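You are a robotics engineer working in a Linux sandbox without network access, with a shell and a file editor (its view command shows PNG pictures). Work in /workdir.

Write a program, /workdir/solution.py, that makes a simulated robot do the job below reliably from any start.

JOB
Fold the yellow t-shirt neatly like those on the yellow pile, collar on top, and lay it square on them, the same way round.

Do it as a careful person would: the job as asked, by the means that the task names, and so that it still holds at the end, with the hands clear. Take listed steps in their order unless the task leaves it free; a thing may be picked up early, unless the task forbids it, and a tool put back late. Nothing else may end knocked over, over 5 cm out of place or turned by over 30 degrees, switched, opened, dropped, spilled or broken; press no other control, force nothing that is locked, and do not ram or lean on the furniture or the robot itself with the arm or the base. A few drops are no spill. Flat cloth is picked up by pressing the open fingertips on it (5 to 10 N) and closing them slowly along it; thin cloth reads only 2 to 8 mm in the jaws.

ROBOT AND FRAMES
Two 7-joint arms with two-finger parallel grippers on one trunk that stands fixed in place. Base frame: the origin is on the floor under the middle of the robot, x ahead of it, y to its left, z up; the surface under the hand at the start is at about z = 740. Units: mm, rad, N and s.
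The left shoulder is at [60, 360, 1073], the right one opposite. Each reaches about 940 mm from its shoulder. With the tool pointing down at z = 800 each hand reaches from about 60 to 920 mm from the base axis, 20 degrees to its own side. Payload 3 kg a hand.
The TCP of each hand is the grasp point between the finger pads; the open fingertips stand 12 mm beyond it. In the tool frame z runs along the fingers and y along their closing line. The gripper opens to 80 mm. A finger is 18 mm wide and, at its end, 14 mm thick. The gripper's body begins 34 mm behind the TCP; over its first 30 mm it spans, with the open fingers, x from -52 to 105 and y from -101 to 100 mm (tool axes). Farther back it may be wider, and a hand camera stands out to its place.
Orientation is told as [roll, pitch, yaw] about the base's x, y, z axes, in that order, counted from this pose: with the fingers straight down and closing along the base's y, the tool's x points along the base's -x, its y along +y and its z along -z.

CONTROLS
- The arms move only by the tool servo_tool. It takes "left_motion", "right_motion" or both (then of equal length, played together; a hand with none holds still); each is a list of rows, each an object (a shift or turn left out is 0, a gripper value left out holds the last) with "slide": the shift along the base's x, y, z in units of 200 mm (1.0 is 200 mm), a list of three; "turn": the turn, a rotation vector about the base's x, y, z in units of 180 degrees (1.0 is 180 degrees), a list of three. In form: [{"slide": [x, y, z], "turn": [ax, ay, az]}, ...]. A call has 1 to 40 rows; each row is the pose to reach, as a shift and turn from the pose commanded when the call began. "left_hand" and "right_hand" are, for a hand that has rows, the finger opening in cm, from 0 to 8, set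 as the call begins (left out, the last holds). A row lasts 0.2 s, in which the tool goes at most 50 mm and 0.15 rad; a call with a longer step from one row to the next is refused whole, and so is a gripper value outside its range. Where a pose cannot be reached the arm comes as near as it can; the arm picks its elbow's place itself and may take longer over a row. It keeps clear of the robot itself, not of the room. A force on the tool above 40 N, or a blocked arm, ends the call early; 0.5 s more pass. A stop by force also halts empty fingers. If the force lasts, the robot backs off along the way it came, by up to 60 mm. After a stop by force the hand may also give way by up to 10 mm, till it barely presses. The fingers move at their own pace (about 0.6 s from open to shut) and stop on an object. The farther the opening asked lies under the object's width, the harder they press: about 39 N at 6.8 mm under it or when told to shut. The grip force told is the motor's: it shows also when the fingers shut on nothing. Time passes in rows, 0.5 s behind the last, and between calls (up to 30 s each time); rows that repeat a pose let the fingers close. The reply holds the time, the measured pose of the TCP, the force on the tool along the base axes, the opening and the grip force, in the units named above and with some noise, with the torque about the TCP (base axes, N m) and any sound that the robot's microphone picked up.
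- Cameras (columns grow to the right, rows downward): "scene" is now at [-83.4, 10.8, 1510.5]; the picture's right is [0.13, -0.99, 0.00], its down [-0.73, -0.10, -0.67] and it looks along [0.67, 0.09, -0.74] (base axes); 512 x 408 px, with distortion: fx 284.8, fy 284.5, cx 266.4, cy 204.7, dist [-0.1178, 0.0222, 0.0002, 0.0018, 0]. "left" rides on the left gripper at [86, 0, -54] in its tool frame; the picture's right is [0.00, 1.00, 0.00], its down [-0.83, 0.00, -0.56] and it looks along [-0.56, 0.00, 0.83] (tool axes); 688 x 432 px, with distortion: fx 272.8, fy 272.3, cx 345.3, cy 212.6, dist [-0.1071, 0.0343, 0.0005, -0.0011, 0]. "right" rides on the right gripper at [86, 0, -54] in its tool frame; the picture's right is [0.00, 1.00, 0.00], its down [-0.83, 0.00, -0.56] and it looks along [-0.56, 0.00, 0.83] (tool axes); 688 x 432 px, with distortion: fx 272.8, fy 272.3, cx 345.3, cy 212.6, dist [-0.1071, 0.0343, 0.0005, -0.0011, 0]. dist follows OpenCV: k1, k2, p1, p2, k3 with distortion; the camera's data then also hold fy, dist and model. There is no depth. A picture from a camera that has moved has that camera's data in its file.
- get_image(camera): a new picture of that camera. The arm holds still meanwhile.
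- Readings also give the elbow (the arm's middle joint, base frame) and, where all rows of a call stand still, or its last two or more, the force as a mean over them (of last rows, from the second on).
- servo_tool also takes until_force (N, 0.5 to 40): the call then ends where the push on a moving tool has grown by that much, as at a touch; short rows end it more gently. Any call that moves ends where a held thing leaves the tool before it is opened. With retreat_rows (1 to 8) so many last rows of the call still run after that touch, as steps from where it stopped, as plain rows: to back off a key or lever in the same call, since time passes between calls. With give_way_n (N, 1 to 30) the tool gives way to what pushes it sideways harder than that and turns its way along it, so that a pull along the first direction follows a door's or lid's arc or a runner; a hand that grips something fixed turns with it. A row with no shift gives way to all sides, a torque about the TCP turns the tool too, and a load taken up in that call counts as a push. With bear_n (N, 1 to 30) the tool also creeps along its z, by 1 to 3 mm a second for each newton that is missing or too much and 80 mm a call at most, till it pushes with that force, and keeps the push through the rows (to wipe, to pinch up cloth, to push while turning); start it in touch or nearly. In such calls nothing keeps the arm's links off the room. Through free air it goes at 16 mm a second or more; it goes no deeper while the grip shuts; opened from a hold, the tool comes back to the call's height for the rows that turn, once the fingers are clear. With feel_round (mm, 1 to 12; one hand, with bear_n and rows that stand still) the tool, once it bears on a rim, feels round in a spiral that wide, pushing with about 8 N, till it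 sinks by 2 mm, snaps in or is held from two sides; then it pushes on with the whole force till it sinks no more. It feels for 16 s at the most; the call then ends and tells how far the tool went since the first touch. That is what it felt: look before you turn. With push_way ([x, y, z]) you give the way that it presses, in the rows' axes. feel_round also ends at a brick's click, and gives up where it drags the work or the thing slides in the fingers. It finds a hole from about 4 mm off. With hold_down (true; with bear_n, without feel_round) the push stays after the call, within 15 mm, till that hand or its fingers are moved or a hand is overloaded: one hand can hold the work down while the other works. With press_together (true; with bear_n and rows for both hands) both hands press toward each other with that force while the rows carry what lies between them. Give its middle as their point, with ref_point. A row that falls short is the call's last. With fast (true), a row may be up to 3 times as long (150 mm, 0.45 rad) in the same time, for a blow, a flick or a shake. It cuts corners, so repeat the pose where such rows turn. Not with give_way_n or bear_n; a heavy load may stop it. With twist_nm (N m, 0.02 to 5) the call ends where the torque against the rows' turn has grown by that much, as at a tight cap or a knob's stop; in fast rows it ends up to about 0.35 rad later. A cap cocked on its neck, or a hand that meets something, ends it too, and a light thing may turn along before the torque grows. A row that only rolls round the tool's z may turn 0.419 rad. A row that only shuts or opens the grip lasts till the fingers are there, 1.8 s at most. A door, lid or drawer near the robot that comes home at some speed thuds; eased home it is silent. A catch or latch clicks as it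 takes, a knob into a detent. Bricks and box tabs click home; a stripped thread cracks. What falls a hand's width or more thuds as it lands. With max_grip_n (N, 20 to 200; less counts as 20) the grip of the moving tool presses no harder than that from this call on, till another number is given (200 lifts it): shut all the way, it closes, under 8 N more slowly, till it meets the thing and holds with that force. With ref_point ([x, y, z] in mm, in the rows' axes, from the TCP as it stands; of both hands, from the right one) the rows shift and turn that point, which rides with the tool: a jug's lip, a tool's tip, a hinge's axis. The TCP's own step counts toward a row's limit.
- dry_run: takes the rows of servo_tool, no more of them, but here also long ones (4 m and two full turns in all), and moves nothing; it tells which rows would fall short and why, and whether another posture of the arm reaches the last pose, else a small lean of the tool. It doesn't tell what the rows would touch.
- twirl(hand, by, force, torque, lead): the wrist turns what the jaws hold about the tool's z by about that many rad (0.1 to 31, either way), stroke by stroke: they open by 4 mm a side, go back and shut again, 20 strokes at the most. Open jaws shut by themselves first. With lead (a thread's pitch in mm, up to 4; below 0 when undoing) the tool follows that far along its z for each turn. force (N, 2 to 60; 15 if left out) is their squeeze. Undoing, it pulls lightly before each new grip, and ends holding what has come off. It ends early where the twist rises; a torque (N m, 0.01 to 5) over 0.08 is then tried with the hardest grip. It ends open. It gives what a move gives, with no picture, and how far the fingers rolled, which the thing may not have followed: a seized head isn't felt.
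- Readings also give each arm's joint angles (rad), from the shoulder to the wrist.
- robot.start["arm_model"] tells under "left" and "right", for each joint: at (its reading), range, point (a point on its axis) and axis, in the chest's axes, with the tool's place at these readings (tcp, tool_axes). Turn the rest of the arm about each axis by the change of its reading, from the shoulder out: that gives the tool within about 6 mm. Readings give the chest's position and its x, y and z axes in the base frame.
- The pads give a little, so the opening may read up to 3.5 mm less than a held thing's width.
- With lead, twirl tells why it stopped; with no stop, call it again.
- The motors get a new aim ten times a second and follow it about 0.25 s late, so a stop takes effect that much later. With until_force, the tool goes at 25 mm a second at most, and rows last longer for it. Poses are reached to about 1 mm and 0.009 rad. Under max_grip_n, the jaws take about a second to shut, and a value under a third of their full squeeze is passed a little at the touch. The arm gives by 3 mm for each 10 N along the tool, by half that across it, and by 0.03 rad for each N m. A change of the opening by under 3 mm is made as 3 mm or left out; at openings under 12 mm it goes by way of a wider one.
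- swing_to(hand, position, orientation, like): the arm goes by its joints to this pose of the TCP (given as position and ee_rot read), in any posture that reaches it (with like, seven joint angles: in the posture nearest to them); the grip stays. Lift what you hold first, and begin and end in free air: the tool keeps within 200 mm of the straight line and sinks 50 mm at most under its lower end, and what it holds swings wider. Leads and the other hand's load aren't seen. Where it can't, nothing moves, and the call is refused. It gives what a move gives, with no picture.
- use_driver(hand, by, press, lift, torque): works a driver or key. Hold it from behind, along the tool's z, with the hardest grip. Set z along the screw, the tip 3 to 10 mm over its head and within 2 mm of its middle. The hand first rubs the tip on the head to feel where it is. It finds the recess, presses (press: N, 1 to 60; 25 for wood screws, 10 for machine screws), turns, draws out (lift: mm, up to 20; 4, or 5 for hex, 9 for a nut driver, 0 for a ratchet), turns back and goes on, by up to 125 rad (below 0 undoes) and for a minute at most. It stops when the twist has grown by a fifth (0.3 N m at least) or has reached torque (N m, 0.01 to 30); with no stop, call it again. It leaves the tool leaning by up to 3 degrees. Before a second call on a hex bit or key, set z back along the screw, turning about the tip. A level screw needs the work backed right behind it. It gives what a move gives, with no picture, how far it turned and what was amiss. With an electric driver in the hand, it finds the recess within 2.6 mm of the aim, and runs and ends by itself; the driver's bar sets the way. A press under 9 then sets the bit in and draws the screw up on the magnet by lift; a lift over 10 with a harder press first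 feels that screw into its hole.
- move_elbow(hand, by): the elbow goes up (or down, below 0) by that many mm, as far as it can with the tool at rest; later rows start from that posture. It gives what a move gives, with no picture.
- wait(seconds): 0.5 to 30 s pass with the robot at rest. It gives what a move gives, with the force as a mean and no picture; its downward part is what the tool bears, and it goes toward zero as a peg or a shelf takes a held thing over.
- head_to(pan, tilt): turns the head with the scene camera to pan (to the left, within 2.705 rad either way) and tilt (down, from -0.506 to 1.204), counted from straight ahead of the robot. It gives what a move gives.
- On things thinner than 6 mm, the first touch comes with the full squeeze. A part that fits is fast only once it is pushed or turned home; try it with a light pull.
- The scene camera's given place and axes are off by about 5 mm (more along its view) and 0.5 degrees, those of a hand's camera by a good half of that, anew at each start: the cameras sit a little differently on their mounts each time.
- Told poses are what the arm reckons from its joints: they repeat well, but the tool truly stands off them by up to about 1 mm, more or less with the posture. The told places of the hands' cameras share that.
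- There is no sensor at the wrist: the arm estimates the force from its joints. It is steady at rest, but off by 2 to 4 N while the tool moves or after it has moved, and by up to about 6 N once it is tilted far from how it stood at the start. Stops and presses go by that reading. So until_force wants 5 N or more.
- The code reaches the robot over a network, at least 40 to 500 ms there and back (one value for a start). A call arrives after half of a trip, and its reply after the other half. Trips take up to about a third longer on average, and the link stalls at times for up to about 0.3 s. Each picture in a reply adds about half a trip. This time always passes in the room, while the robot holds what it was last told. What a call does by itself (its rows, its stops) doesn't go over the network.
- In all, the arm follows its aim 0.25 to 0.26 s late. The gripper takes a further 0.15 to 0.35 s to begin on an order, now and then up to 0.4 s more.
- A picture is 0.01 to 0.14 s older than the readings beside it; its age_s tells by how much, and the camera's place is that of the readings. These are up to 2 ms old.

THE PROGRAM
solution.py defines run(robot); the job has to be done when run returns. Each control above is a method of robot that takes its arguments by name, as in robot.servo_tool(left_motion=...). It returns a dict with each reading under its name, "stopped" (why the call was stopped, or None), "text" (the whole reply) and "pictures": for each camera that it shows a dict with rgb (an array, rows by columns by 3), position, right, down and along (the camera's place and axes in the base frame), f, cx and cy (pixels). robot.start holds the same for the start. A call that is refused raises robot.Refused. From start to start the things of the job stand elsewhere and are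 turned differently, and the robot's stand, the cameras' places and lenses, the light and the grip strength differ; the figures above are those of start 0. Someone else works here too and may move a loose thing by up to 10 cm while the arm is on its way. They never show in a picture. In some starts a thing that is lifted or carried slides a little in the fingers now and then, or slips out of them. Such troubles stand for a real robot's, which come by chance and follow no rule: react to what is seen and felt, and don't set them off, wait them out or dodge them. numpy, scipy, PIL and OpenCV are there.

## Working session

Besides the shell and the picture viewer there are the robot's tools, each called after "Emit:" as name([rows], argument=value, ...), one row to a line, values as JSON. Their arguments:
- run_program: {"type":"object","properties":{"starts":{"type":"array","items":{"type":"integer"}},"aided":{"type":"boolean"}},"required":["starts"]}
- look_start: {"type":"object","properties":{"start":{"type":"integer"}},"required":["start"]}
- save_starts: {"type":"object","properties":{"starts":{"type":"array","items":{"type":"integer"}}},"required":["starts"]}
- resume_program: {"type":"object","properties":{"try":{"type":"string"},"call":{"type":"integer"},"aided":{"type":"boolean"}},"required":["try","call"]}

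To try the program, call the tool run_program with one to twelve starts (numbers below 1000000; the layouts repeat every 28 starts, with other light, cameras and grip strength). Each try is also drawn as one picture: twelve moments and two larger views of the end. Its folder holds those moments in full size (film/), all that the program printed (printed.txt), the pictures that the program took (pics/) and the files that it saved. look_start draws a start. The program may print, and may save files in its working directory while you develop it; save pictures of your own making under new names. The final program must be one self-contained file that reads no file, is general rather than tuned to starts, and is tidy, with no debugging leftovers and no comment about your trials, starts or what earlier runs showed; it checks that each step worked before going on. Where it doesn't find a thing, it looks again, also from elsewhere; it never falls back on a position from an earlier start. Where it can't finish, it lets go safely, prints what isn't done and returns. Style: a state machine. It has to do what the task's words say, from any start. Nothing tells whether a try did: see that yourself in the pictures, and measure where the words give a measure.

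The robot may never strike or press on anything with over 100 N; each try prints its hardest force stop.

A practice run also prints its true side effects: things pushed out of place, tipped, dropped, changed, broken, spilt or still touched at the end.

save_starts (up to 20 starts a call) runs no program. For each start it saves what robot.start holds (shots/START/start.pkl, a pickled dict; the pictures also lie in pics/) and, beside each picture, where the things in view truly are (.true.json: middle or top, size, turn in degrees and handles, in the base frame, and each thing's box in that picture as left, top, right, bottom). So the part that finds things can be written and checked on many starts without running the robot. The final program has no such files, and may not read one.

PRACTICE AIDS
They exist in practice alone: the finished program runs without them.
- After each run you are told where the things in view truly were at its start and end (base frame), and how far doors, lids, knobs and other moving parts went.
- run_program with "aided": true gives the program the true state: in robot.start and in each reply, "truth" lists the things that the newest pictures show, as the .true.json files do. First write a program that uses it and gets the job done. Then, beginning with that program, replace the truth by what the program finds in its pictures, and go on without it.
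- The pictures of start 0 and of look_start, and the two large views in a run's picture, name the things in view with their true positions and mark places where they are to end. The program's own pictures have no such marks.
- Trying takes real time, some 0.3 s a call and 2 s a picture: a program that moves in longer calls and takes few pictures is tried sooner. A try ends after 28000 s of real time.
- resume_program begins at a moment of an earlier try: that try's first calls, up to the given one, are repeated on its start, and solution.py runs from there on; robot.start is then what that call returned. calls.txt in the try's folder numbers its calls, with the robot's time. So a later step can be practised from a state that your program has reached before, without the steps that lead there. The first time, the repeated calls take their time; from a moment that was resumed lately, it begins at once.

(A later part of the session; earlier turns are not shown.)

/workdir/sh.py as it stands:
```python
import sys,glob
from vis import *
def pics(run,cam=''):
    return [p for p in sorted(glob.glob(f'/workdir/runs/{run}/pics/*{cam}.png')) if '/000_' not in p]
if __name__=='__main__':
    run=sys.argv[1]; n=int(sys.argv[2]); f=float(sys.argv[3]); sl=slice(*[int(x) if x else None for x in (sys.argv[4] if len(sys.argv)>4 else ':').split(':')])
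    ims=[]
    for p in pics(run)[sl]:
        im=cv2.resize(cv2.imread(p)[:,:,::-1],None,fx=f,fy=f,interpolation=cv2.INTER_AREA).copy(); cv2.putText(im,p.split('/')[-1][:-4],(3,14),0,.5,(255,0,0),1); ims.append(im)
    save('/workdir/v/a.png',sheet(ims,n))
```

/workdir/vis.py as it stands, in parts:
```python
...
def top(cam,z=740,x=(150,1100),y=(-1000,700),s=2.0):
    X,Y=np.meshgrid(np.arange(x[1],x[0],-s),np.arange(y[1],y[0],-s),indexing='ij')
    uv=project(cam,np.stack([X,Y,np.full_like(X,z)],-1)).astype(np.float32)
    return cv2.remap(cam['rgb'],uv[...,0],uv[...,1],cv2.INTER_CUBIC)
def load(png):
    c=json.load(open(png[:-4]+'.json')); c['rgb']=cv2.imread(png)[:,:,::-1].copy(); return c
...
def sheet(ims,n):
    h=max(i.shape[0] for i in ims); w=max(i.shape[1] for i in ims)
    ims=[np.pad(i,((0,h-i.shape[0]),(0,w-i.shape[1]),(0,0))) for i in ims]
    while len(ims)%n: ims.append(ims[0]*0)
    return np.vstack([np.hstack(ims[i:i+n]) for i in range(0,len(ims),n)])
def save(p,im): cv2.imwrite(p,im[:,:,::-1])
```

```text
[56 servo] t=104.2 real=1185 L=[600.1, 91.3, 1180.2] 0.0 F=[-0.2, -0.1, -0.6] R=[599.8, -358.6, 1180.1] 4.3 F=[-1.0, -0.5, -0.6] stop=None pics=[]
[57 pic scene] t=104.2 real=1187 L=[600.1, 91.3, 1180.2] 0.0 F=[-0.2, -0.1, -0.6] R=[599.8, -358.6, 1180.1] 4.3 F=[-1.0, -0.5, -0.6] stop=None pics=['scene']
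TRUTH [([[545.0, -320.0, 867.0], [618.0, -341.0, 1083.0], [572.0, -355.0, 984.0], [600.0, -342.0, 1172.0]], [573.0, -368.0, 947.0], 0.12)]
red 0 w 218.95000000000002
[58 servo] t=109.8 real=1235 L=[709.3, 85.1, 764.7] 0.0 F=[-0.1, 0.3, 0.2] R=[709.5, -353.1, 764.8] 4.3 F=[-0.2, 1.3, 0.9] stop=None pics=[]
[59 servo] t=115.5 real=1254 L=[430.0, 35.9, 1150.1] 44.9 F=[-0.5, 1.0, -0.1] R=[430.9, -303.8, 1149.7] 44.2 F=[-0.5, 0.7, -0.2] stop=None pics=[]
[60 servo] t=117.4 real=1255 L=[430.0, 35.7, 1150.4] 79.9 F=[-0.7, 0.9, 0.5] R=[429.7, -304.8, 1150.0] 79.9 F=[-0.7, -0.5, 0.9] stop=None pics=[]
[61 pic left] t=117.4 real=1257 L=[430.0, 35.7, 1150.4] 79.9 F=[-0.7, 0.9, 0.5] R=[429.7, -304.8, 1150.0] 79.9 F=[-0.7, -0.5, 0.9] stop=None pics=['left']
[62 pic right] t=117.4 real=1258 L=[430.0, 35.7, 1150.4] 79.9 F=[-0.7, 0.9, 0.5] R=[429.7, -304.8, 1150.0] 79.9 F=[-0.7, -0.5, 0.9] stop=None pics=['right']
[63 pic scene] t=117.4 real=1259 L=[430.0, 35.7, 1150.4] 79.9 F=[-0.7, 0.9, 0.5] R=[429.7, -304.8, 1150.0] 79.9 F=[-0.7, -0.5, 0.9] stop=None pics=['scene']
TRUTH [([[430.0, -294.0, 748.0], [651.0, -357.0, 742.0], [527.0, -361.0, 766.0], [701.0, -334.0, 760.0]], [499.0, -373.0, 748.0], 0.29)]

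start 12: the program ran to its end; ended at 73 s after 39 calls; force stops 0; side effects: none; picture: runs/005_start12/film.png
truly, at the start (base frame, mm): yellow t-shirt middle [548.0, 305.0, 778.0], its own corners (two of the hem, then the upper outer ends) [[531.0, 272.0, 746.0], [528.0, 331.0, 746.0], [500.0, 385.0, 746.0], [598.0, 272.0, 746.0]], the middle of its top edge [548.0, 349.0, 792.0], 19% lying open; felt basket middle [539.0, 313.0, 770.0], turned -77.0 degrees
truly, at the end (base frame, mm): yellow t-shirt middle [600.0, -81.0, 746.0], its own corners (two of the hem, then the upper outer ends) [[380.0, -225.0, 742.0], [428.0, 79.0, 744.0], [695.0, 157.0, 746.0], [705.0, -323.0, 757.0]], the middle of its top edge [607.0, -87.0, 746.0], 72% lying open; folded yellow t-shirt middle [470.0, -422.0, 771.0], turned -113.0 degrees; folded yellow t-shirt middle [463.0, -421.0, 750.0], turned -120.0 degrees
0 F=[-1.2, -1.1, 6.6] stop=None pics=[]
[27 servo] t=48.5 real=530 L=[429.9, 145.3, 790.4] 2.3 F=[2.5, 1.4, 1.4] R=[545.4, -2.7, 760.2] 40.3 F=[-1.2, -1.6, 8.2] stop=None pics=[]
[28 servo] t=54.1 real=624 L=[429.9, 145.3, 790.4] 2.3 F=[2.3, 1.2, 1.4] R=[544.9, -2.8, 760.5] 3.6 F=[-2.8, -0.7, 8.4] stop=None pics=[]
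[29 pic right] t=54.1 real=628 L=[429.9, 145.3, 790.4] 2.3 F=[2.3, 1.2, 1.4] R=[544.9, -2.8, 760.5] 3.6 F=[-2.8, -0.7, 8.4] stop=None pics=['right']
TRUTH [([[416.0, -299.0, 759.0], [657.0, -111.0, 747.0], [432.0, 161.0, 770.0], [554.0, -17.0, 768.0]], [525.0, 81.0, 742.0], 0.4)]
[30 servo] t=57.4 real=690 L=[600.1, 100.0, 1180.0] 2.3 F=[3.3, 1.1, 0.1] R=[599.9, -250.4, 1176.4] 2.6 F=[-1.0, 0.2, -1.7] stop=None pics=[]
[31 pic scene] t=57.4 real=692 L=[600.1, 100.0, 1180.0] 2.3 F=[3.3, 1.1, 0.1] R=[599.9, -250.4, 1176.4] 2.6 F=[-1.0, 0.2, -1.7] stop=None pics=['scene']
TRUTH [([[659.0, -214.0, 819.0], [507.0, -21.0, 882.0], [602.0, 114.0, 1160.0], [600.0, -269.0, 1178.0]], [537.0, -86.0, 1028.0], 0.22)]
[32 servo] t=60.3 real=721 L=[600.3, 149.6, 1180.1] 2.3 F=[3.5, 0.4, 1.0] R=[600.1, -300.1, 1179.5] 2.6 F=[1.1, 1.7, -0.7] stop=None pics=[]
[33 pic scene] t=60.3 real=723 L=[600.3, 149.6, 1180.1] 2.3 F=[3.5, 0.4, 1.0] R=[600.1, -300.1, 1179.5] 2.6 F=[1.1, 1.7, -0.7] stop=None pics=['scene']
TRUTH [([[597.0, -225.0, 833.0], [604.0, 80.0, 859.0], [602.0, 162.0, 1160.0], [600.0, -319.0, 1181.0]], [562.0, -87.0, 1078.0], 0.19)]
red 0 w 218.85000000000002
[34 servo] t=65.8 real=783 L=[709.3, 144.4, 766.0] 2.3 F=[2.2, 1.1, 1.2] R=[709.5, -294.6, 765.8] 2.6 F=[-0.8, 2.1, -0.3] stop=None pics=[]
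[35 servo] t=71.0 real=807 L=[431.0, 94.0, 1148.9] 45.2 F=[2.1, 0.3, 1.4] R=[431.2, -245.0, 1149.9] 45.2 F=[1.2, 1.4, -2.0] stop=None pics=[]
[36 servo] t=72.9 real=810 L=[430.0, 94.3, 1148.5] 80.1 F=[2.4, 0.4, 0.9] R=[430.5, -244.3, 1150.0] 80.1 F=[1.4, 1.4, -1.3] stop=None pics=[]
[37 pic left] t=72.9 real=811 L=[430.0, 94.3, 1148.5] 80.1 F=[2.4, 0.4, 0.9] R=[430.5, -244.3, 1150.0] 80.1 F=[1.4, 1.4, -1.3] stop=None pics=['left']
[38 pic right] t=72.9 real=813 L=[430.0, 94.3, 1148.5] 80.1 F=[2.4, 0.4, 0.9] R=[430.5, -244.3, 1150.0] 80.1 F=[1.4, 1.4, -1.3] stop=None pics=['right']
[39 pic scene] t=72.9 real=814 L=[430.0, 94.3, 1148.5] 80.1 F=[2.4, 0.4, 0.9] R=[430.5, -244.3, 1150.0] 80.1 F=[1.4, 1.4, -1.3] stop=None pics=['scene']
TRUTH [([[380.0, -225.0, 742.0], [428.0, 79.0, 744.0], [695.0, 157.0, 746.0], [705.0, -323.0, 757.0]], [607.0, -87.0, 746.0], 0.72)]

start 15: the program ran to its end; ended at 114 s after 63 calls; force stops 0; side effects: none; picture: runs/005_start15/film.png
truly, at the start (base frame, mm): yellow t-shirt middle [664.0, 236.0, 778.0], its own corners (two of the hem, then the upper outer ends) [[642.0, 206.0, 746.0], [649.0, 265.0, 746.0], [631.0, 323.0, 746.0], [708.0, 194.0, 746.0]], the middle of its top edge [672.0, 279.0, 792.0], 19% lying open; felt basket middle [657.0, 246.0, 770.0], turned -87.0 degrees
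truly, at the end (base frame, mm): yellow t-shirt middle [616.0, -134.0, 753.0], its own corners (two of the hem, then the upper outer ends) [[402.0, -263.0, 749.0], [452.0, -87.0, 753.0], [677.0, -40.0, 741.0], [697.0, -317.0, 743.0]], the middle of its top edge [677.0, -62.0, 747.0], 49% lying open
vo] t=93.0 real=1036 L=[430.0, 53.5, 790.4] 5.0 F=[0.5, -1.2, 0.0] R=[642.2, -133.1, 754.0] 5.3 F=[-3.0, -2.5, 12.8] stop=None pics=[]
[53 pic right] t=93.0 real=1041 L=[430.0, 53.5, 790.4] 5.0 F=[0.5, -1.2, 0.0] R=[642.2, -133.1, 754.0] 5.3 F=[-3.0, -2.5, 12.8] stop=None pics=['right']
TRUTH [([[429.0, -365.0, 752.0], [629.0, -215.0, 745.0], [504.0, 60.0, 741.0], [662.0, -140.0, 744.0]], [491.0, 45.0, 743.0], 0.48)]
[54 servo] t=98.5 real=1100 L=[597.3, 24.0, 1179.2] 5.0 F=[-0.6, -17.6, -2.7] R=[598.5, -312.1, 1174.7] 4.6 F=[2.0, 16.2, 0.7] stop=None pics=[]
[55 pic scene] t=98.5 real=1104 L=[597.3, 24.0, 1179.2] 5.0 F=[-0.6, -17.6, -2.7] R=[598.5, -312.1, 1174.7] 4.6 F=[2.0, 16.2, 0.7] stop=None pics=['scene']
TRUTH [([[533.0, -222.0, 863.0], [519.0, -72.0, 956.0], [599.0, -50.0, 1117.0], [598.0, -291.0, 1173.0]], [578.0, -78.0, 1151.0], 0.15)]
[56 servo] t=100.2 real=1118 L=[594.6, 23.0, 1178.5] 5.0 F=[-0.4, -14.8, -2.2] R=[598.6, -312.6, 1175.0] 4.3 F=[0.8, 12.3, 1.0] stop=stopped in row 4 (left hand): the force on the tool changed by as much as was asked; the commanded pose now lies on the row's line, as far along as the tool got pics=[]
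[57 pic scene] t=100.2 real=1120 L=[594.6, 23.0, 1178.5] 5.0 F=[-0.4, -14.8, -2.2] R=[598.6, -312.6, 1175.0] 4.3 F=[0.8, 12.3, 1.0] stop=None pics=['scene']
TRUTH [([[539.0, -230.0, 859.0], [519.0, -72.0, 948.0], [601.0, -51.0, 1117.0], [598.0, -291.0, 1173.0]], [577.0, -80.0, 1149.0], 0.15)]
red 0 w 161.8
[58 servo] t=105.9 real=1177 L=[710.8, 19.0, 767.6] 5.0 F=[-1.3, -9.5, 0.5] R=[710.5, -305.7, 765.5] 4.1 F=[0.4, 9.3, 2.6] stop=None pics=[]
[59 servo] t=112.0 real=1210 L=[431.3, 30.4, 1148.1] 45.1 F=[-0.1, 0.4, 0.5] R=[429.9, -319.2, 1148.5] 45.1 F=[0.2, -0.4, 0.2] stop=None pics=[]
[60 servo] t=113.3 real=1212 L=[431.4, 30.4, 1148.1] 79.9 F=[-0.2, 0.6, 0.3] R=[430.0, -319.2, 1148.4] 79.9 F=[0.1, -0.4, 0.1] stop=None pics=[]
[61 pic left] t=113.3 real=1213 L=[431.4, 30.4, 1148.1] 79.9 F=[-0.2, 0.6, 0.3] R=[430.0, -319.2, 1148.4] 79.9 F=[0.1, -0.4, 0.1] stop=None pics=['left']
[62 pic right] t=113.3 real=1215 L=[431.4, 30.4, 1148.1] 79.9 F=[-0.2, 0.6, 0.3] R=[430.0, -319.2, 1148.4] 79.9 F=[0.1, -0.4, 0.1] stop=None pics=['right']
[63 pic scene] t=113.3 real=1216 L=[431.4, 30.4, 1148.1] 79.9 F=[-0.2, 0.6, 0.3] R=[430.0, -319.2, 1148.4] 79.9 F=[0.1, -0.4, 0.1] stop=None pics=['scene']
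TRUTH [([[402.0, -263.0, 749.0], [452.0, -87.0, 753.0], [677.0, -40.0, 741.0], [697.0, -317.0, 743.0]], [677.0, -62.0, 747.0], 0.49)]

start 17: the program ran to its end; ended at 101 s after 55 calls; force stops 0; side effects: none; picture: runs/005_start17/film.png
truly, at the start (base frame, mm): yellow t-shirt middle [616.0, 210.0, 778.0], its own corners (two of the hem, then the upper outer ends) [[588.0, 186.0, 746.0], [608.0, 242.0, 746.0], [604.0, 302.0, 746.0], [649.0, 160.0, 746.0]], the middle of its top edge [634.0, 251.0, 792.0], 18% lying open; felt basket middle [612.0, 221.0, 770.0], turned -101.0 degrees
truly, at the end (base frame, mm): yellow t-shirt middle [625.0, -180.0, 750.0], its own corners (two of the hem, then the upper outer ends) [[478.0, -323.0, 742.0], [436.0, -23.0, 746.0], [750.0, 10.0, 741.0], [724.0, -403.0, 741.0]], the middle of its top edge [701.0, -159.0, 742.0], 67% lying open; folded yellow t-shirt middle [530.0, -538.0, 771.0], turned -62.0 degrees
4, 0.6, 7.7] stop=None pics=[]
[44 servo] t=81.6 real=849 L=[430.0, 45.2, 790.8] 4.0 F=[1.3, 0.2, 0.4] R=[652.3, -250.3, 753.9] 3.6 F=[-0.4, -1.2, 7.7] stop=None pics=[]
[45 pic right] t=81.6 real=853 L=[430.0, 45.2, 790.8] 4.0 F=[1.3, 0.2, 0.4] R=[652.3, -250.3, 753.9] 3.6 F=[-0.4, -1.2, 7.7] stop=None pics=['right']
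TRUTH [([[445.0, -397.0, 742.0], [639.0, -204.0, 767.0], [437.0, 59.0, 761.0], [659.0, -266.0, 741.0]], [573.0, -27.0, 743.0], 0.5)]
[46 servo] t=84.7 real=894 L=[600.1, 5.1, 1180.1] 4.0 F=[0.2, -0.8, -1.9] R=[597.8, -344.9, 1176.4] 3.6 F=[0.7, 1.9, 0.0] stop=None pics=[]
[47 pic scene] t=84.7 real=897 L=[600.1, 5.1, 1180.1] 4.0 F=[0.2, -0.8, -1.9] R=[597.8, -344.9, 1176.4] 3.6 F=[0.7, 1.9, 0.0] stop=None pics=['scene']
TRUTH [([[593.0, -316.0, 847.0], [595.0, -14.0, 880.0], [606.0, 17.0, 1148.0], [598.0, -358.0, 1160.0]], [627.0, -143.0, 1071.0], 0.16)]
[48 servo] t=88.1 real=936 L=[599.5, 49.0, 1179.1] 4.0 F=[1.1, -4.7, -0.1] R=[600.5, -391.0, 1178.6] 3.6 F=[1.3, 4.0, 0.5] stop=stopped in row 11 (left hand): the force on the tool changed by as much as was asked; the commanded pose now lies on the row's line, as far along as the tool got pics=[]
[49 pic scene] t=88.1 real=938 L=[599.5, 49.0, 1179.1] 4.0 F=[1.1, -4.7, -0.1] R=[600.5, -391.0, 1178.6] 3.6 F=[1.3, 4.0, 0.5] stop=None pics=['scene']
TRUTH [([[604.0, -313.0, 871.0], [571.0, -9.0, 903.0], [607.0, 59.0, 1148.0], [600.0, -404.0, 1162.0]], [631.0, -145.0, 1133.0], 0.18)]
red 0 w 214.0
[50 servo] t=93.8 real=999 L=[710.0, 44.9, 766.4] 4.0 F=[-0.3, -2.5, -0.2] R=[709.9, -383.6, 766.5] 3.6 F=[-0.4, 2.8, 0.8] stop=None pics=[]
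[51 servo] t=98.6 real=1022 L=[429.8, 0.7, 1148.8] 45.2 F=[0.6, 0.3, 0.3] R=[429.8, -340.7, 1149.5] 45.2 F=[0.5, 0.1, 0.8] stop=None pics=[]
[52 servo] t=99.9 real=1023 L=[430.1, 0.7, 1148.7] 80.0 F=[1.0, 0.2, -0.2] R=[430.2, -340.6, 1149.2] 80.0 F=[0.4, -0.2, 0.0] stop=None pics=[]
[53 pic left] t=99.9 real=1025 L=[430.1, 0.7, 1148.7] 80.0 F=[1.0, 0.2, -0.2] R=[430.2, -340.6, 1149.2] 80.0 F=[0.4, -0.2, 0.0] stop=None pics=['left']
[54 pic right] t=99.9 real=1026 L=[430.1, 0.7, 1148.7] 80.0 F=[1.0, 0.2, -0.2] R=[430.2, -340.6, 1149.2] 80.0 F=[0.4, -0.2, 0.0] stop=None pics=['right']
[55 pic scene] t=99.9 real=1027 L=[430.1, 0.7, 1148.7] 80.0 F=[1.0, 0.2, -0.2] R=[430.2, -340.6, 1149.2] 80.0 F=[0.4, -0.2, 0.0] stop=None pics=['scene']
TRUTH [([[478.0, -323.0, 742.0], [436.0, -23.0, 746.0], [750.0, 10.0, 741.0], [724.0, -403.0, 741.0]], [701.0, -159.0, 742.0], 0.67)]

start 18: the program ran to its end; ended at 82 s after 39 calls; force stops 0; side effects: none; picture: runs/005_start18/film.png
truly, at the start (base frame, mm): yellow t-shirt middle [696.0, 236.0, 778.0], its own corners (two of the hem, then the upper outer ends) [[679.0, 203.0, 746.0], [676.0, 263.0, 746.0], [649.0, 316.0, 746.0], [746.0, 203.0, 746.0]], the middle of its top edge [697.0, 280.0, 792.0], 19% lying open
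truly, at the end (base frame, mm): yellow t-shirt middle [651.0, -199.0, 749.0], its own corners (two of the hem, then the upper outer ends) [[416.0, -316.0, 742.0], [717.0, -365.0, 756.0], [692.0, -20.0, 757.0], [732.0, -334.0, 747.0]], the middle of its top edge [709.0, -91.0, 746.0], 45% lying open; folded yellow t-shirt middle [572.0, -474.0, 771.0], turned -82.0 degrees
pics=[]
[28 servo] t=62.8 real=672 L=[429.9, 69.8, 791.1] 3.0 F=[-1.9, -1.7, -0.6] R=[600.2, -150.9, 755.7] 5.3 F=[-2.0, -1.0, 21.5] stop=None pics=[]
[29 pic right] t=62.8 real=679 L=[429.9, 69.8, 791.1] 3.0 F=[-1.9, -1.7, -0.6] R=[600.2, -150.9, 755.7] 5.3 F=[-2.0, -1.0, 21.5] stop=None pics=['right']
TRUTH [([[435.0, -386.0, 742.0], [629.0, -185.0, 766.0], [425.0, 69.0, 743.0], [615.0, -160.0, 747.0]], [467.0, 38.0, 742.0], 0.37)]
[30 servo] t=66.5 real=734 L=[600.5, 28.8, 1179.5] 3.0 F=[-1.9, -4.4, -2.6] R=[597.3, -316.8, 1170.0] 4.9 F=[2.0, 6.6, 0.6] stop=None pics=[]
[31 pic scene] t=66.5 real=740 L=[600.5, 28.8, 1179.5] 3.0 F=[-1.9, -4.4, -2.6] R=[597.3, -316.8, 1170.0] 4.9 F=[2.0, 6.6, 0.6] stop=None pics=['scene']
TRUTH [([[571.0, -289.0, 857.0], [572.0, -351.0, 1159.0], [588.0, 8.0, 1133.0], [600.0, -332.0, 1158.0]], [604.0, -67.0, 1154.0], 0.14)]
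[32 servo] t=68.5 real=762 L=[598.9, 32.1, 1180.1] 3.0 F=[-0.7, -7.8, -0.2] R=[597.4, -321.4, 1172.1] 4.9 F=[2.8, 7.1, 0.9] stop=stopped in row 4 (left hand): the force on the tool changed by as much as was asked; the commanded pose now lies on the row's line, as far along as the tool got pics=[]
[33 pic scene] t=68.5 real=768 L=[598.9, 32.1, 1180.1] 3.0 F=[-0.7, -7.8, -0.2] R=[597.4, -321.4, 1172.1] 4.9 F=[2.8, 7.1, 0.9] stop=None pics=['scene']
TRUTH [([[573.0, -296.0, 862.0], [573.0, -357.0, 1161.0], [587.0, 10.0, 1135.0], [600.0, -336.0, 1160.0]], [606.0, -68.0, 1157.0], 0.13)]
red 0 w 170.75
[34 servo] t=74.5 real=847 L=[711.5, 28.2, 765.6] 2.9 F=[-1.3, -3.1, 0.6] R=[710.9, -315.5, 764.9] 4.9 F=[0.7, 5.7, 2.9] stop=None pics=[]
[35 servo] t=79.1 real=876 L=[429.8, 28.2, 1148.1] 44.6 F=[-1.5, -0.2, -1.3] R=[430.0, -316.4, 1148.1] 44.8 F=[1.9, -0.7, 1.8] stop=None pics=[]
[36 servo] t=80.6 real=878 L=[429.9, 27.8, 1148.3] 79.6 F=[-2.7, 1.0, -1.1] R=[430.0, -316.4, 1148.8] 80.0 F=[1.1, -0.6, 1.3] stop=None pics=[]
[37 pic left] t=80.6 real=880 L=[429.9, 27.8, 1148.3] 79.6 F=[-2.7, 1.0, -1.1] R=[430.0, -316.4, 1148.8] 80.0 F=[1.1, -0.6, 1.3] stop=None pics=['left']
[38 pic right] t=80.6 real=881 L=[429.9, 27.8, 1148.3] 79.6 F=[-2.7, 1.0, -1.1] R=[430.0, -316.4, 1148.8] 80.0 F=[1.1, -0.6, 1.3] stop=None pics=['right']
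[39 pic scene] t=80.6 real=882 L=[429.9, 27.8, 1148.3] 79.6 F=[-2.7, 1.0, -1.1] R=[430.0, -316.4, 1148.8] 80.0 F=[1.1, -0.6, 1.3] stop=None pics=['scene']
TRUTH [([[416.0, -316.0, 742.0], [717.0, -365.0, 756.0], [692.0, -20.0, 757.0], [732.0, -334.0, 747.0]], [709.0, -91.0, 746.0], 0.45)]

start 24: the program crashed; ended at 79 s after 40 calls; force stops 0; side effects: none; picture: runs/005_start24/film.png
truly, at the start (base frame, mm): yellow t-shirt middle [594.0, 236.0, 778.0], its own corners (two of the hem, then the upper outer ends) [[584.0, 201.0, 746.0], [570.0, 259.0, 746.0], [533.0, 306.0, 746.0], [650.0, 213.0, 746.0]], the middle of its top edge [586.0, 280.0, 792.0], 18% lying open; felt basket middle [584.0, 243.0, 770.0], turned -67.0 degrees
truly, at the end (base frame, mm): yellow t-shirt middle [570.0, -192.0, 756.0], its own corners (two of the hem, then the upper outer ends) [[564.0, -247.0, 741.0], [617.0, -406.0, 745.0], [598.0, -215.0, 741.0], [431.0, -109.0, 741.0]], the middle of its top edge [635.0, -90.0, 744.0], 38% lying open
 -1.3, 0.6] R=[560.0, -85.9, 1494.5] 4.1 F=[0.9, 0.4, 0.7] stop=None pics=[]
[31 pic left] t=60.3 real=660 L=[497.8, 148.4, 1115.0] 79.9 F=[-0.8, -1.3, 0.6] R=[560.0, -85.9, 1494.5] 4.1 F=[0.9, 0.4, 0.7] stop=None pics=['left']
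[32 pic scene] t=60.3 real=663 L=[497.8, 148.4, 1115.0] 79.9 F=[-0.8, -1.3, 0.6] R=[560.0, -85.9, 1494.5] 4.1 F=[0.9, 0.4, 0.7] stop=None pics=['scene']
TRUTH [([[584.0, -90.0, 1334.0], [558.0, -87.0, 1474.0], [608.0, -90.0, 1182.0], [487.0, -143.0, 1104.0]], [629.0, 16.0, 1121.0], 0.13)]
tip [ 565.2  -85.6 1100. ] [ 55. 130.  10.]
[33 servo] t=62.9 real=687 L=[565.6, -90.2, 1098.4] 79.9 F=[0.3, -1.3, 0.2] R=[560.2, -86.0, 1494.4] 4.1 F=[0.6, 0.7, -0.1] stop=None pics=[]
[34 servo] t=69.3 real=741 L=[566.2, -90.2, 1098.4] 0.0 F=[-0.1, -1.1, 0.6] R=[560.0, -85.5, 1494.5] 4.1 F=[0.4, 0.9, 0.0] stop=None pics=[]
L 394.63167637684626
[35 servo] t=71.4 real=769 L=[560.1, 77.8, 1330.6] 0.0 F=[0.0, -1.1, -0.4] R=[559.7, -238.3, 1329.7] 4.1 F=[-0.4, 1.6, -0.6] stop=None pics=[]
[36 servo] t=76.0 real=807 L=[559.6, -74.6, 1495.4] 0.0 F=[0.2, -1.3, -0.8] R=[480.1, -459.6, 1200.7] 79.9 F=[0.2, 0.0, 0.1] stop=None pics=[]
[37 pic scene] t=76.0 real=809 L=[559.6, -74.6, 1495.4] 0.0 F=[0.2, -1.3, -0.8] R=[480.1, -459.6, 1200.7] 79.9 F=[0.2, 0.0, 0.1] stop=None pics=['scene']
TRUTH [([[564.0, -247.0, 741.0], [617.0, -406.0, 745.0], [598.0, -215.0, 741.0], [431.0, -109.0, 741.0]], [635.0, -90.0, 744.0], 0.38)]
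guess 1395.0
[38 servo] t=78.3 real=811 L=[559.5, -75.0, 1495.2] 0.0 F=[-0.9, -1.0, -0.2] R=[496.7, -308.6, 1460.0] 79.9 F=[0.5, 0.4, -1.5] stop=None pics=[]
[39 pic right] t=78.3 real=812 L=[559.5, -75.0, 1495.2] 0.0 F=[-0.9, -1.0, -0.2] R=[496.7, -308.6, 1460.0] 79.9 F=[0.5, 0.4, -1.5] stop=None pics=['right']
[40 pic scene] t=78.3 real=813 L=[559.5, -75.0, 1495.2] 0.0 F=[-0.9, -1.0, -0.2] R=[496.7, -308.6, 1460.0] 79.9 F=[0.5, 0.4, -1.5] stop=None pics=['scene']
TRUTH [([[564.0, -247.0, 741.0], [617.0, -406.0, 745.0], [598.0, -215.0, 741.0], [431.0, -109.0, 741.0]], [635.0, -90.0, 744.0], 0.38)]
Traceback (most recent call last):
  File "solution.py", line 46, in run
    z0=np.sort(G[:,2])[5]; tip=np.median(G[(G[:,2]<z0+14)],0); tip[2]=z0+20
       ~~~~~~~~~~~~~~~^^^
IndexError: index 5 is out of bounds for axis 0 with size 0

start 27: the program ran to its end; ended at 129 s after 63 calls; force stops 1, the hardest at 50 N; side effects: none; picture: runs/005_start27/film.png
truly, at the start (base frame, mm): yellow t-shirt middle [630.0, 227.0, 778.0], its own corners (two of the hem, then the upper outer ends) [[602.0, 202.0, 746.0], [620.0, 258.0, 746.0], [612.0, 318.0, 746.0], [666.0, 179.0, 746.0]], the middle of its top edge [645.0, 268.0, 792.0], 19% lying open; felt basket middle [624.0, 238.0, 770.0], turned -97.0 degrees
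truly, at the end (base frame, mm): yellow t-shirt middle [590.0, -342.0, 757.0], its own corners (two of the hem, then the upper outer ends) [[431.0, -445.0, 752.0], [476.0, -349.0, 758.0], [673.0, -385.0, 747.0], [461.0, -258.0, 743.0]], the middle of its top edge [583.0, -305.0, 757.0], 30% lying open
083 L=[430.1, 73.5, 789.7] 0.0 F=[0.9, 1.0, 0.1] R=[652.4, -295.3, 762.7] 10.6 F=[-2.6, -1.7, 8.1] stop=stopped in row 1 (right hand): the force on the tool passed its limit at 50 N (the readings are from after the stop); the commanded pose is now the measured one pics=[]
[53 pic right] t=109.0 real=1088 L=[430.1, 73.5, 789.7] 0.0 F=[0.9, 1.0, 0.1] R=[652.4, -295.3, 762.7] 10.6 F=[-2.6, -1.7, 8.1] stop=None pics=['right']
TRUTH [([[641.0, -397.0, 764.0], [427.0, -335.0, 754.0], [671.0, -317.0, 741.0], [481.0, -137.0, 744.0]], [610.0, -143.0, 742.0], 0.39)]
[54 servo] t=112.3 real=1116 L=[599.6, 22.0, 1180.1] 0.0 F=[1.1, -1.7, 1.0] R=[599.1, -328.3, 1175.7] 5.0 F=[-1.0, 0.0, -0.6] stop=None pics=[]
[55 pic scene] t=112.3 real=1119 L=[599.6, 22.0, 1180.1] 0.0 F=[1.1, -1.7, 1.0] R=[599.1, -328.3, 1175.7] 5.0 F=[-1.0, 0.0, -0.6] stop=None pics=['scene']
TRUTH [([[575.0, -383.0, 888.0], [541.0, -299.0, 943.0], [640.0, -342.0, 1131.0], [575.0, -221.0, 886.0]], [629.0, -286.0, 1010.0], 0.13)]
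[56 servo] t=115.5 real=1141 L=[600.7, 71.6, 1180.1] 0.0 F=[1.4, -0.5, 2.8] R=[600.5, -377.7, 1180.1] 5.0 F=[-0.6, 0.0, -0.1] stop=None pics=[]
[57 pic scene] t=115.5 real=1144 L=[600.7, 71.6, 1180.1] 0.0 F=[1.4, -0.5, 2.8] R=[600.5, -377.7, 1180.1] 5.0 F=[-0.6, 0.0, -0.1] stop=None pics=['scene']
TRUTH [([[581.0, -437.0, 895.0], [542.0, -352.0, 947.0], [641.0, -391.0, 1136.0], [573.0, -278.0, 889.0]], [631.0, -335.0, 1015.0], 0.13)]
red 0 w 218.64999999999998
[58 servo] t=121.3 real=1191 L=[709.4, 65.9, 765.2] 0.0 F=[0.4, -0.6, 1.6] R=[709.3, -371.2, 765.2] 5.0 F=[-0.4, -1.6, 1.5] stop=None pics=[]
[59 servo] t=126.4 real=1217 L=[430.2, 17.1, 1150.4] 45.2 F=[1.9, -1.2, 1.1] R=[430.1, -323.5, 1149.4] 45.2 F=[-1.0, 0.3, 0.6] stop=None pics=[]
[60 servo] t=127.7 real=1219 L=[430.5, 17.1, 1150.1] 79.9 F=[2.1, -1.0, 0.7] R=[430.4, -323.5, 1149.4] 79.9 F=[-0.8, 0.1, 0.7] stop=None pics=[]
[61 pic left] t=127.7 real=1220 L=[430.5, 17.1, 1150.1] 79.9 F=[2.1, -1.0, 0.7] R=[430.4, -323.5, 1149.4] 79.9 F=[-0.8, 0.1, 0.7] stop=None pics=['left']
[62 pic right] t=127.7 real=1221 L=[430.5, 17.1, 1150.1] 79.9 F=[2.1, -1.0, 0.7] R=[430.4, -323.5, 1149.4] 79.9 F=[-0.8, 0.1, 0.7] stop=None pics=['right']
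[63 pic scene] t=127.7 real=1222 L=[430.5, 17.1, 1150.1] 79.9 F=[2.1, -1.0, 0.7] R=[430.4, -323.5, 1149.4] 79.9 F=[-0.8, 0.1, 0.7] stop=None pics=['scene']
TRUTH [([[431.0, -445.0, 752.0], [476.0, -349.0, 758.0], [673.0, -385.0, 747.0], [461.0, -258.0, 743.0]], [583.0, -305.0, 757.0], 0.3)]

start 9: the program ran to its end; ended at 114 s after 63 calls; force stops 1, the hardest at 41 N; side effects: none; picture: runs/005_start9/film.png
truly, at the start (base frame, mm): yellow t-shirt middle [719.0, 179.0, 778.0], its own corners (two of the hem, then the upper outer ends) [[688.0, 159.0, 746.0], [714.0, 212.0, 746.0], [716.0, 273.0, 746.0], [747.0, 126.0, 746.0]], the middle of its top edge [740.0, 218.0, 792.0], 19% lying open; felt basket middle [715.0, 191.0, 770.0], turned -106.0 degrees
truly, at the end (base frame, mm): yellow t-shirt middle [505.0, -222.0, 742.0], its own corners (two of the hem, then the upper outer ends) [[728.0, -310.0, 742.0], [573.0, -290.0, 750.0], [481.0, -244.0, 755.0], [631.0, -50.0, 744.0]], the middle of its top edge [401.0, -61.0, 718.0], 63% lying open
0.1, -2.2, 790.7] 2.3 F=[2.3, 0.4, -1.2] R=[583.2, -146.7, 758.1] 2.3 F=[-1.0, 0.4, 6.4] stop=None pics=['right']
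TRUTH [([[415.0, -422.0, 751.0], [640.0, -331.0, 745.0], [569.0, -11.0, 741.0], [607.0, -141.0, 745.0]], [430.0, -8.0, 791.0], 0.48)]
[54 servo] t=100.3 real=1143 L=[587.5, -52.0, 1175.9] 2.3 F=[1.2, -20.4, -1.3] R=[596.9, -348.1, 1176.0] 2.3 F=[2.1, 21.1, 2.7] stop=stopped in row 19 (right hand): the force on the tool passed its limit at 41 N (the readings are from after the stop); the commanded pose is now the measured one pics=[]
[55 pic scene] t=100.3 real=1145 L=[587.5, -52.0, 1175.9] 2.3 F=[1.2, -20.4, -1.3] R=[596.9, -348.1, 1176.0] 2.3 F=[2.1, 21.1, 2.7] stop=None pics=['scene']
TRUTH [([[603.0, -288.0, 817.0], [605.0, -289.0, 995.0], [609.0, -268.0, 1090.0], [611.0, -83.0, 932.0]], [588.0, -57.0, 1177.0], 0.13)]
[56 servo] t=101.6 real=1155 L=[586.6, -54.8, 1176.2] 2.3 F=[1.2, -14.0, -2.2] R=[597.6, -345.2, 1175.4] 2.3 F=[0.2, 16.6, 1.0] stop=stopped in row 3 (left hand): the force on the tool changed by as much as was asked; the commanded pose now lies on the row's line, as far along as the tool got pics=[]
[57 pic scene] t=101.6 real=1157 L=[586.6, -54.8, 1176.2] 2.3 F=[1.2, -14.0, -2.2] R=[597.6, -345.2, 1175.4] 2.3 F=[0.2, 16.6, 1.0] stop=None pics=['scene']
TRUTH [([[600.0, -291.0, 817.0], [604.0, -287.0, 994.0], [609.0, -268.0, 1088.0], [612.0, -90.0, 932.0]], [587.0, -60.0, 1177.0], 0.13)]
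red 33 w 139.2
[58 servo] t=106.8 real=1207 L=[403.9, -60.2, 766.5] 2.3 F=[2.4, -10.5, -0.5] R=[401.0, -341.8, 765.4] 2.3 F=[1.8, 9.3, 0.5] stop=None pics=[]
[59 servo] t=112.8 real=1235 L=[429.9, -28.2, 1147.9] 45.2 F=[1.0, -0.3, 0.8] R=[429.4, -374.4, 1148.6] 44.7 F=[-1.7, -0.6, 0.3] stop=None pics=[]
[60 servo] t=114.0 real=1237 L=[430.0, -28.2, 1147.8] 80.0 F=[1.1, -0.3, 0.8] R=[429.5, -374.4, 1148.6] 79.5 F=[-1.7, -0.6, 0.2] stop=None pics=[]
[61 pic left] t=114.0 real=1238 L=[430.0, -28.2, 1147.8] 80.0 F=[1.1, -0.3, 0.8] R=[429.5, -374.4, 1148.6] 79.5 F=[-1.7, -0.6, 0.2] stop=None pics=['left']
[62 pic right] t=114.0 real=1239 L=[430.0, -28.2, 1147.8] 80.0 F=[1.1, -0.3, 0.8] R=[429.5, -374.4, 1148.6] 79.5 F=[-1.7, -0.6, 0.2] stop=None pics=['right']
[63 pic scene] t=114.0 real=1240 L=[430.0, -28.2, 1147.8] 80.0 F=[1.1, -0.3, 0.8] R=[429.5, -374.4, 1148.6] 79.5 F=[-1.7, -0.6, 0.2] stop=None pics=['scene']
TRUTH [([[728.0, -310.0, 742.0], [573.0, -290.0, 750.0], [481.0, -244.0, 755.0], [631.0, -50.0, 744.0]], [401.0, -61.0, 718.0], 0.63)]

start 20: the program ran to its end; ended at 85 s after 39 calls; force stops 1, the hardest at 47 N; side effects: none; picture: runs/005_start20/film.png
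truly, at the start (base frame, mm): yellow t-shirt middle [585.0, 163.0, 778.0], its own corners (two of the hem, then the upper outer ends) [[551.0, 148.0, 746.0], [586.0, 196.0, 746.0], [598.0, 255.0, 746.0], [603.0, 106.0, 746.0]], the middle of its top edge [613.0, 197.0, 792.0], 18% lying open; felt basket middle [583.0, 175.0, 770.0], turned -116.0 degrees
truly, at the end (base frame, mm): yellow t-shirt middle [637.0, -299.0, 758.0], its own corners (two of the hem, then the upper outer ends) [[468.0, -326.0, 752.0], [629.0, -319.0, 765.0], [693.0, -152.0, 742.0], [741.0, -363.0, 747.0]], the middle of its top edge [676.0, -222.0, 750.0], 29% lying open
, 7.8, 790.7] 2.2 F=[0.7, 0.3, 0.5] R=[564.9, -183.2, 755.8] 4.8 F=[-1.3, -6.9, 24.6] stop=None pics=['right']
TRUTH [([[450.0, -450.0, 742.0], [651.0, -248.0, 742.0], [433.0, 12.0, 744.0], [585.0, -191.0, 776.0]], [396.0, -49.0, 749.0], 0.41)]
[30 servo] t=67.0 real=828 L=[566.5, -61.4, 1139.0] 2.2 F=[-0.3, -21.9, -1.5] R=[592.2, -335.2, 1122.4] 5.1 F=[-0.7, 19.2, 1.9] stop=stopped in row 18 (left hand): the force on the tool passed its limit at 47 N (the readings are from after the stop); the commanded pose is now the measured one pics=[]
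[31 pic scene] t=67.0 real=834 L=[566.5, -61.4, 1139.0] 2.2 F=[-0.3, -21.9, -1.5] R=[592.2, -335.2, 1122.4] 5.1 F=[-0.7, 19.2, 1.9] stop=None pics=['scene']
TRUTH [([[679.0, -303.0, 821.0], [592.0, -289.0, 1035.0], [567.0, -80.0, 1096.0], [596.0, -320.0, 1149.0]], [502.0, -180.0, 1076.0], 0.2)]
[32 servo] t=69.2 real=851 L=[563.3, -66.0, 1141.2] 2.2 F=[0.8, -17.8, -3.2] R=[593.2, -333.0, 1125.9] 4.8 F=[0.0, 15.5, 1.4] stop=stopped in row 3 (left hand): the force on the tool changed by as much as was asked; the commanded pose now lies on the row's line, as far along as the tool got pics=[]
[33 pic scene] t=69.2 real=856 L=[563.3, -66.0, 1141.2] 2.2 F=[0.8, -17.8, -3.2] R=[593.2, -333.0, 1125.9] 4.8 F=[0.0, 15.5, 1.4] stop=None pics=['scene']
TRUTH [([[660.0, -278.0, 819.0], [592.0, -288.0, 1037.0], [560.0, -85.0, 1098.0], [597.0, -317.0, 1153.0]], [496.0, -185.0, 1067.0], 0.19)]
red 0 w 127.5
[34 servo] t=75.7 real=936 L=[710.2, -90.3, 767.0] 2.2 F=[-2.7, -13.1, -0.4] R=[708.4, -343.6, 764.7] 4.6 F=[-0.1, 12.1, 3.4] stop=None pics=[]
[35 servo] t=81.9 real=1060 L=[431.8, -40.1, 1148.7] 45.3 F=[-0.4, -0.3, 1.1] R=[431.3, -393.5, 1151.0] 44.4 F=[-2.3, -1.1, -0.2] stop=None pics=[]
[36 servo] t=83.4 real=1061 L=[432.0, -40.1, 1147.4] 80.1 F=[-0.4, 1.5, 0.2] R=[431.5, -393.6, 1150.9] 80.1 F=[-1.1, -0.8, -0.4] stop=None pics=[]
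[37 pic left] t=83.4 real=1063 L=[432.0, -40.1, 1147.4] 80.1 F=[-0.4, 1.5, 0.2] R=[431.5, -393.6, 1150.9] 80.1 F=[-1.1, -0.8, -0.4] stop=None pics=['left']
[38 pic right] t=83.4 real=1064 L=[432.0, -40.1, 1147.4] 80.1 F=[-0.4, 1.5, 0.2] R=[431.5, -393.6, 1150.9] 80.1 F=[-1.1, -0.8, -0.4] stop=None pics=['right']
[39 pic scene] t=83.4 real=1066 L=[432.0, -40.1, 1147.4] 80.1 F=[-0.4, 1.5, 0.2] R=[431.5, -393.6, 1150.9] 80.1 F=[-1.1, -0.8, -0.4] stop=None pics=['scene']
TRUTH [([[468.0, -326.0, 752.0], [629.0, -319.0, 765.0], [693.0, -152.0, 742.0], [741.0, -363.0, 747.0]], [676.0, -222.0, 750.0], 0.29)]
```

```bash
cd /workdir; python3 -c "
from sh import *
ims=[]
S=[1,6,8,10,12,15,17,18,27,9,20]
for s in S:
    p=pics(f'005_start{s}')
    hp=[q for q in p if 'scene' not in q]
    for q in (hp[-4],hp[-1]):
        im=top(load(q),745,(330,830),(-520,230),1.6).copy(); cv2.putText(im,f'{s} '+q[-13:-4],(3,14),0,.5,(255,0,0),1); ims.append(im)
save('v/a.png',(sheet(ims,4)*1.4).clip(0,255).astype('uint8'))"; for s in 1 6 8 10 12 15 17 18 27 9 20 24; do echo $s $(grep '^L ' runs/005_start$s/printed.txt | cut -c3-6) $(grep 'VARI' runs/005_start$s/printed.txt); done
```

```text
1 210. 380. 375. 364. 368. VARIANT 1 bear 40
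6 210. 356. 442. VARIANT 6 pos 40
8 307. 451. VARIANT 8 bear 60
10 265. 378. 392. 386. 373. VARIANT 10 pos 60
12 220. 440. VARIANT 12 bear 40
15 285. 400. 394. 407. 394. VARIANT 15 pos 40
17 290. 415. 422. 430. VARIANT 17 bear 60
18 327. 426. VARIANT 18 pos 60
27 215. 368. 370. 405. 451. VARIANT 27 pos 40
9 210. 347. 335. 408. 397. VARIANT 9 bear 60
20 308. 448. VARIANT 20 pos 60
24 206. 368. 379. 394. VARIANT 24 bear 40
```

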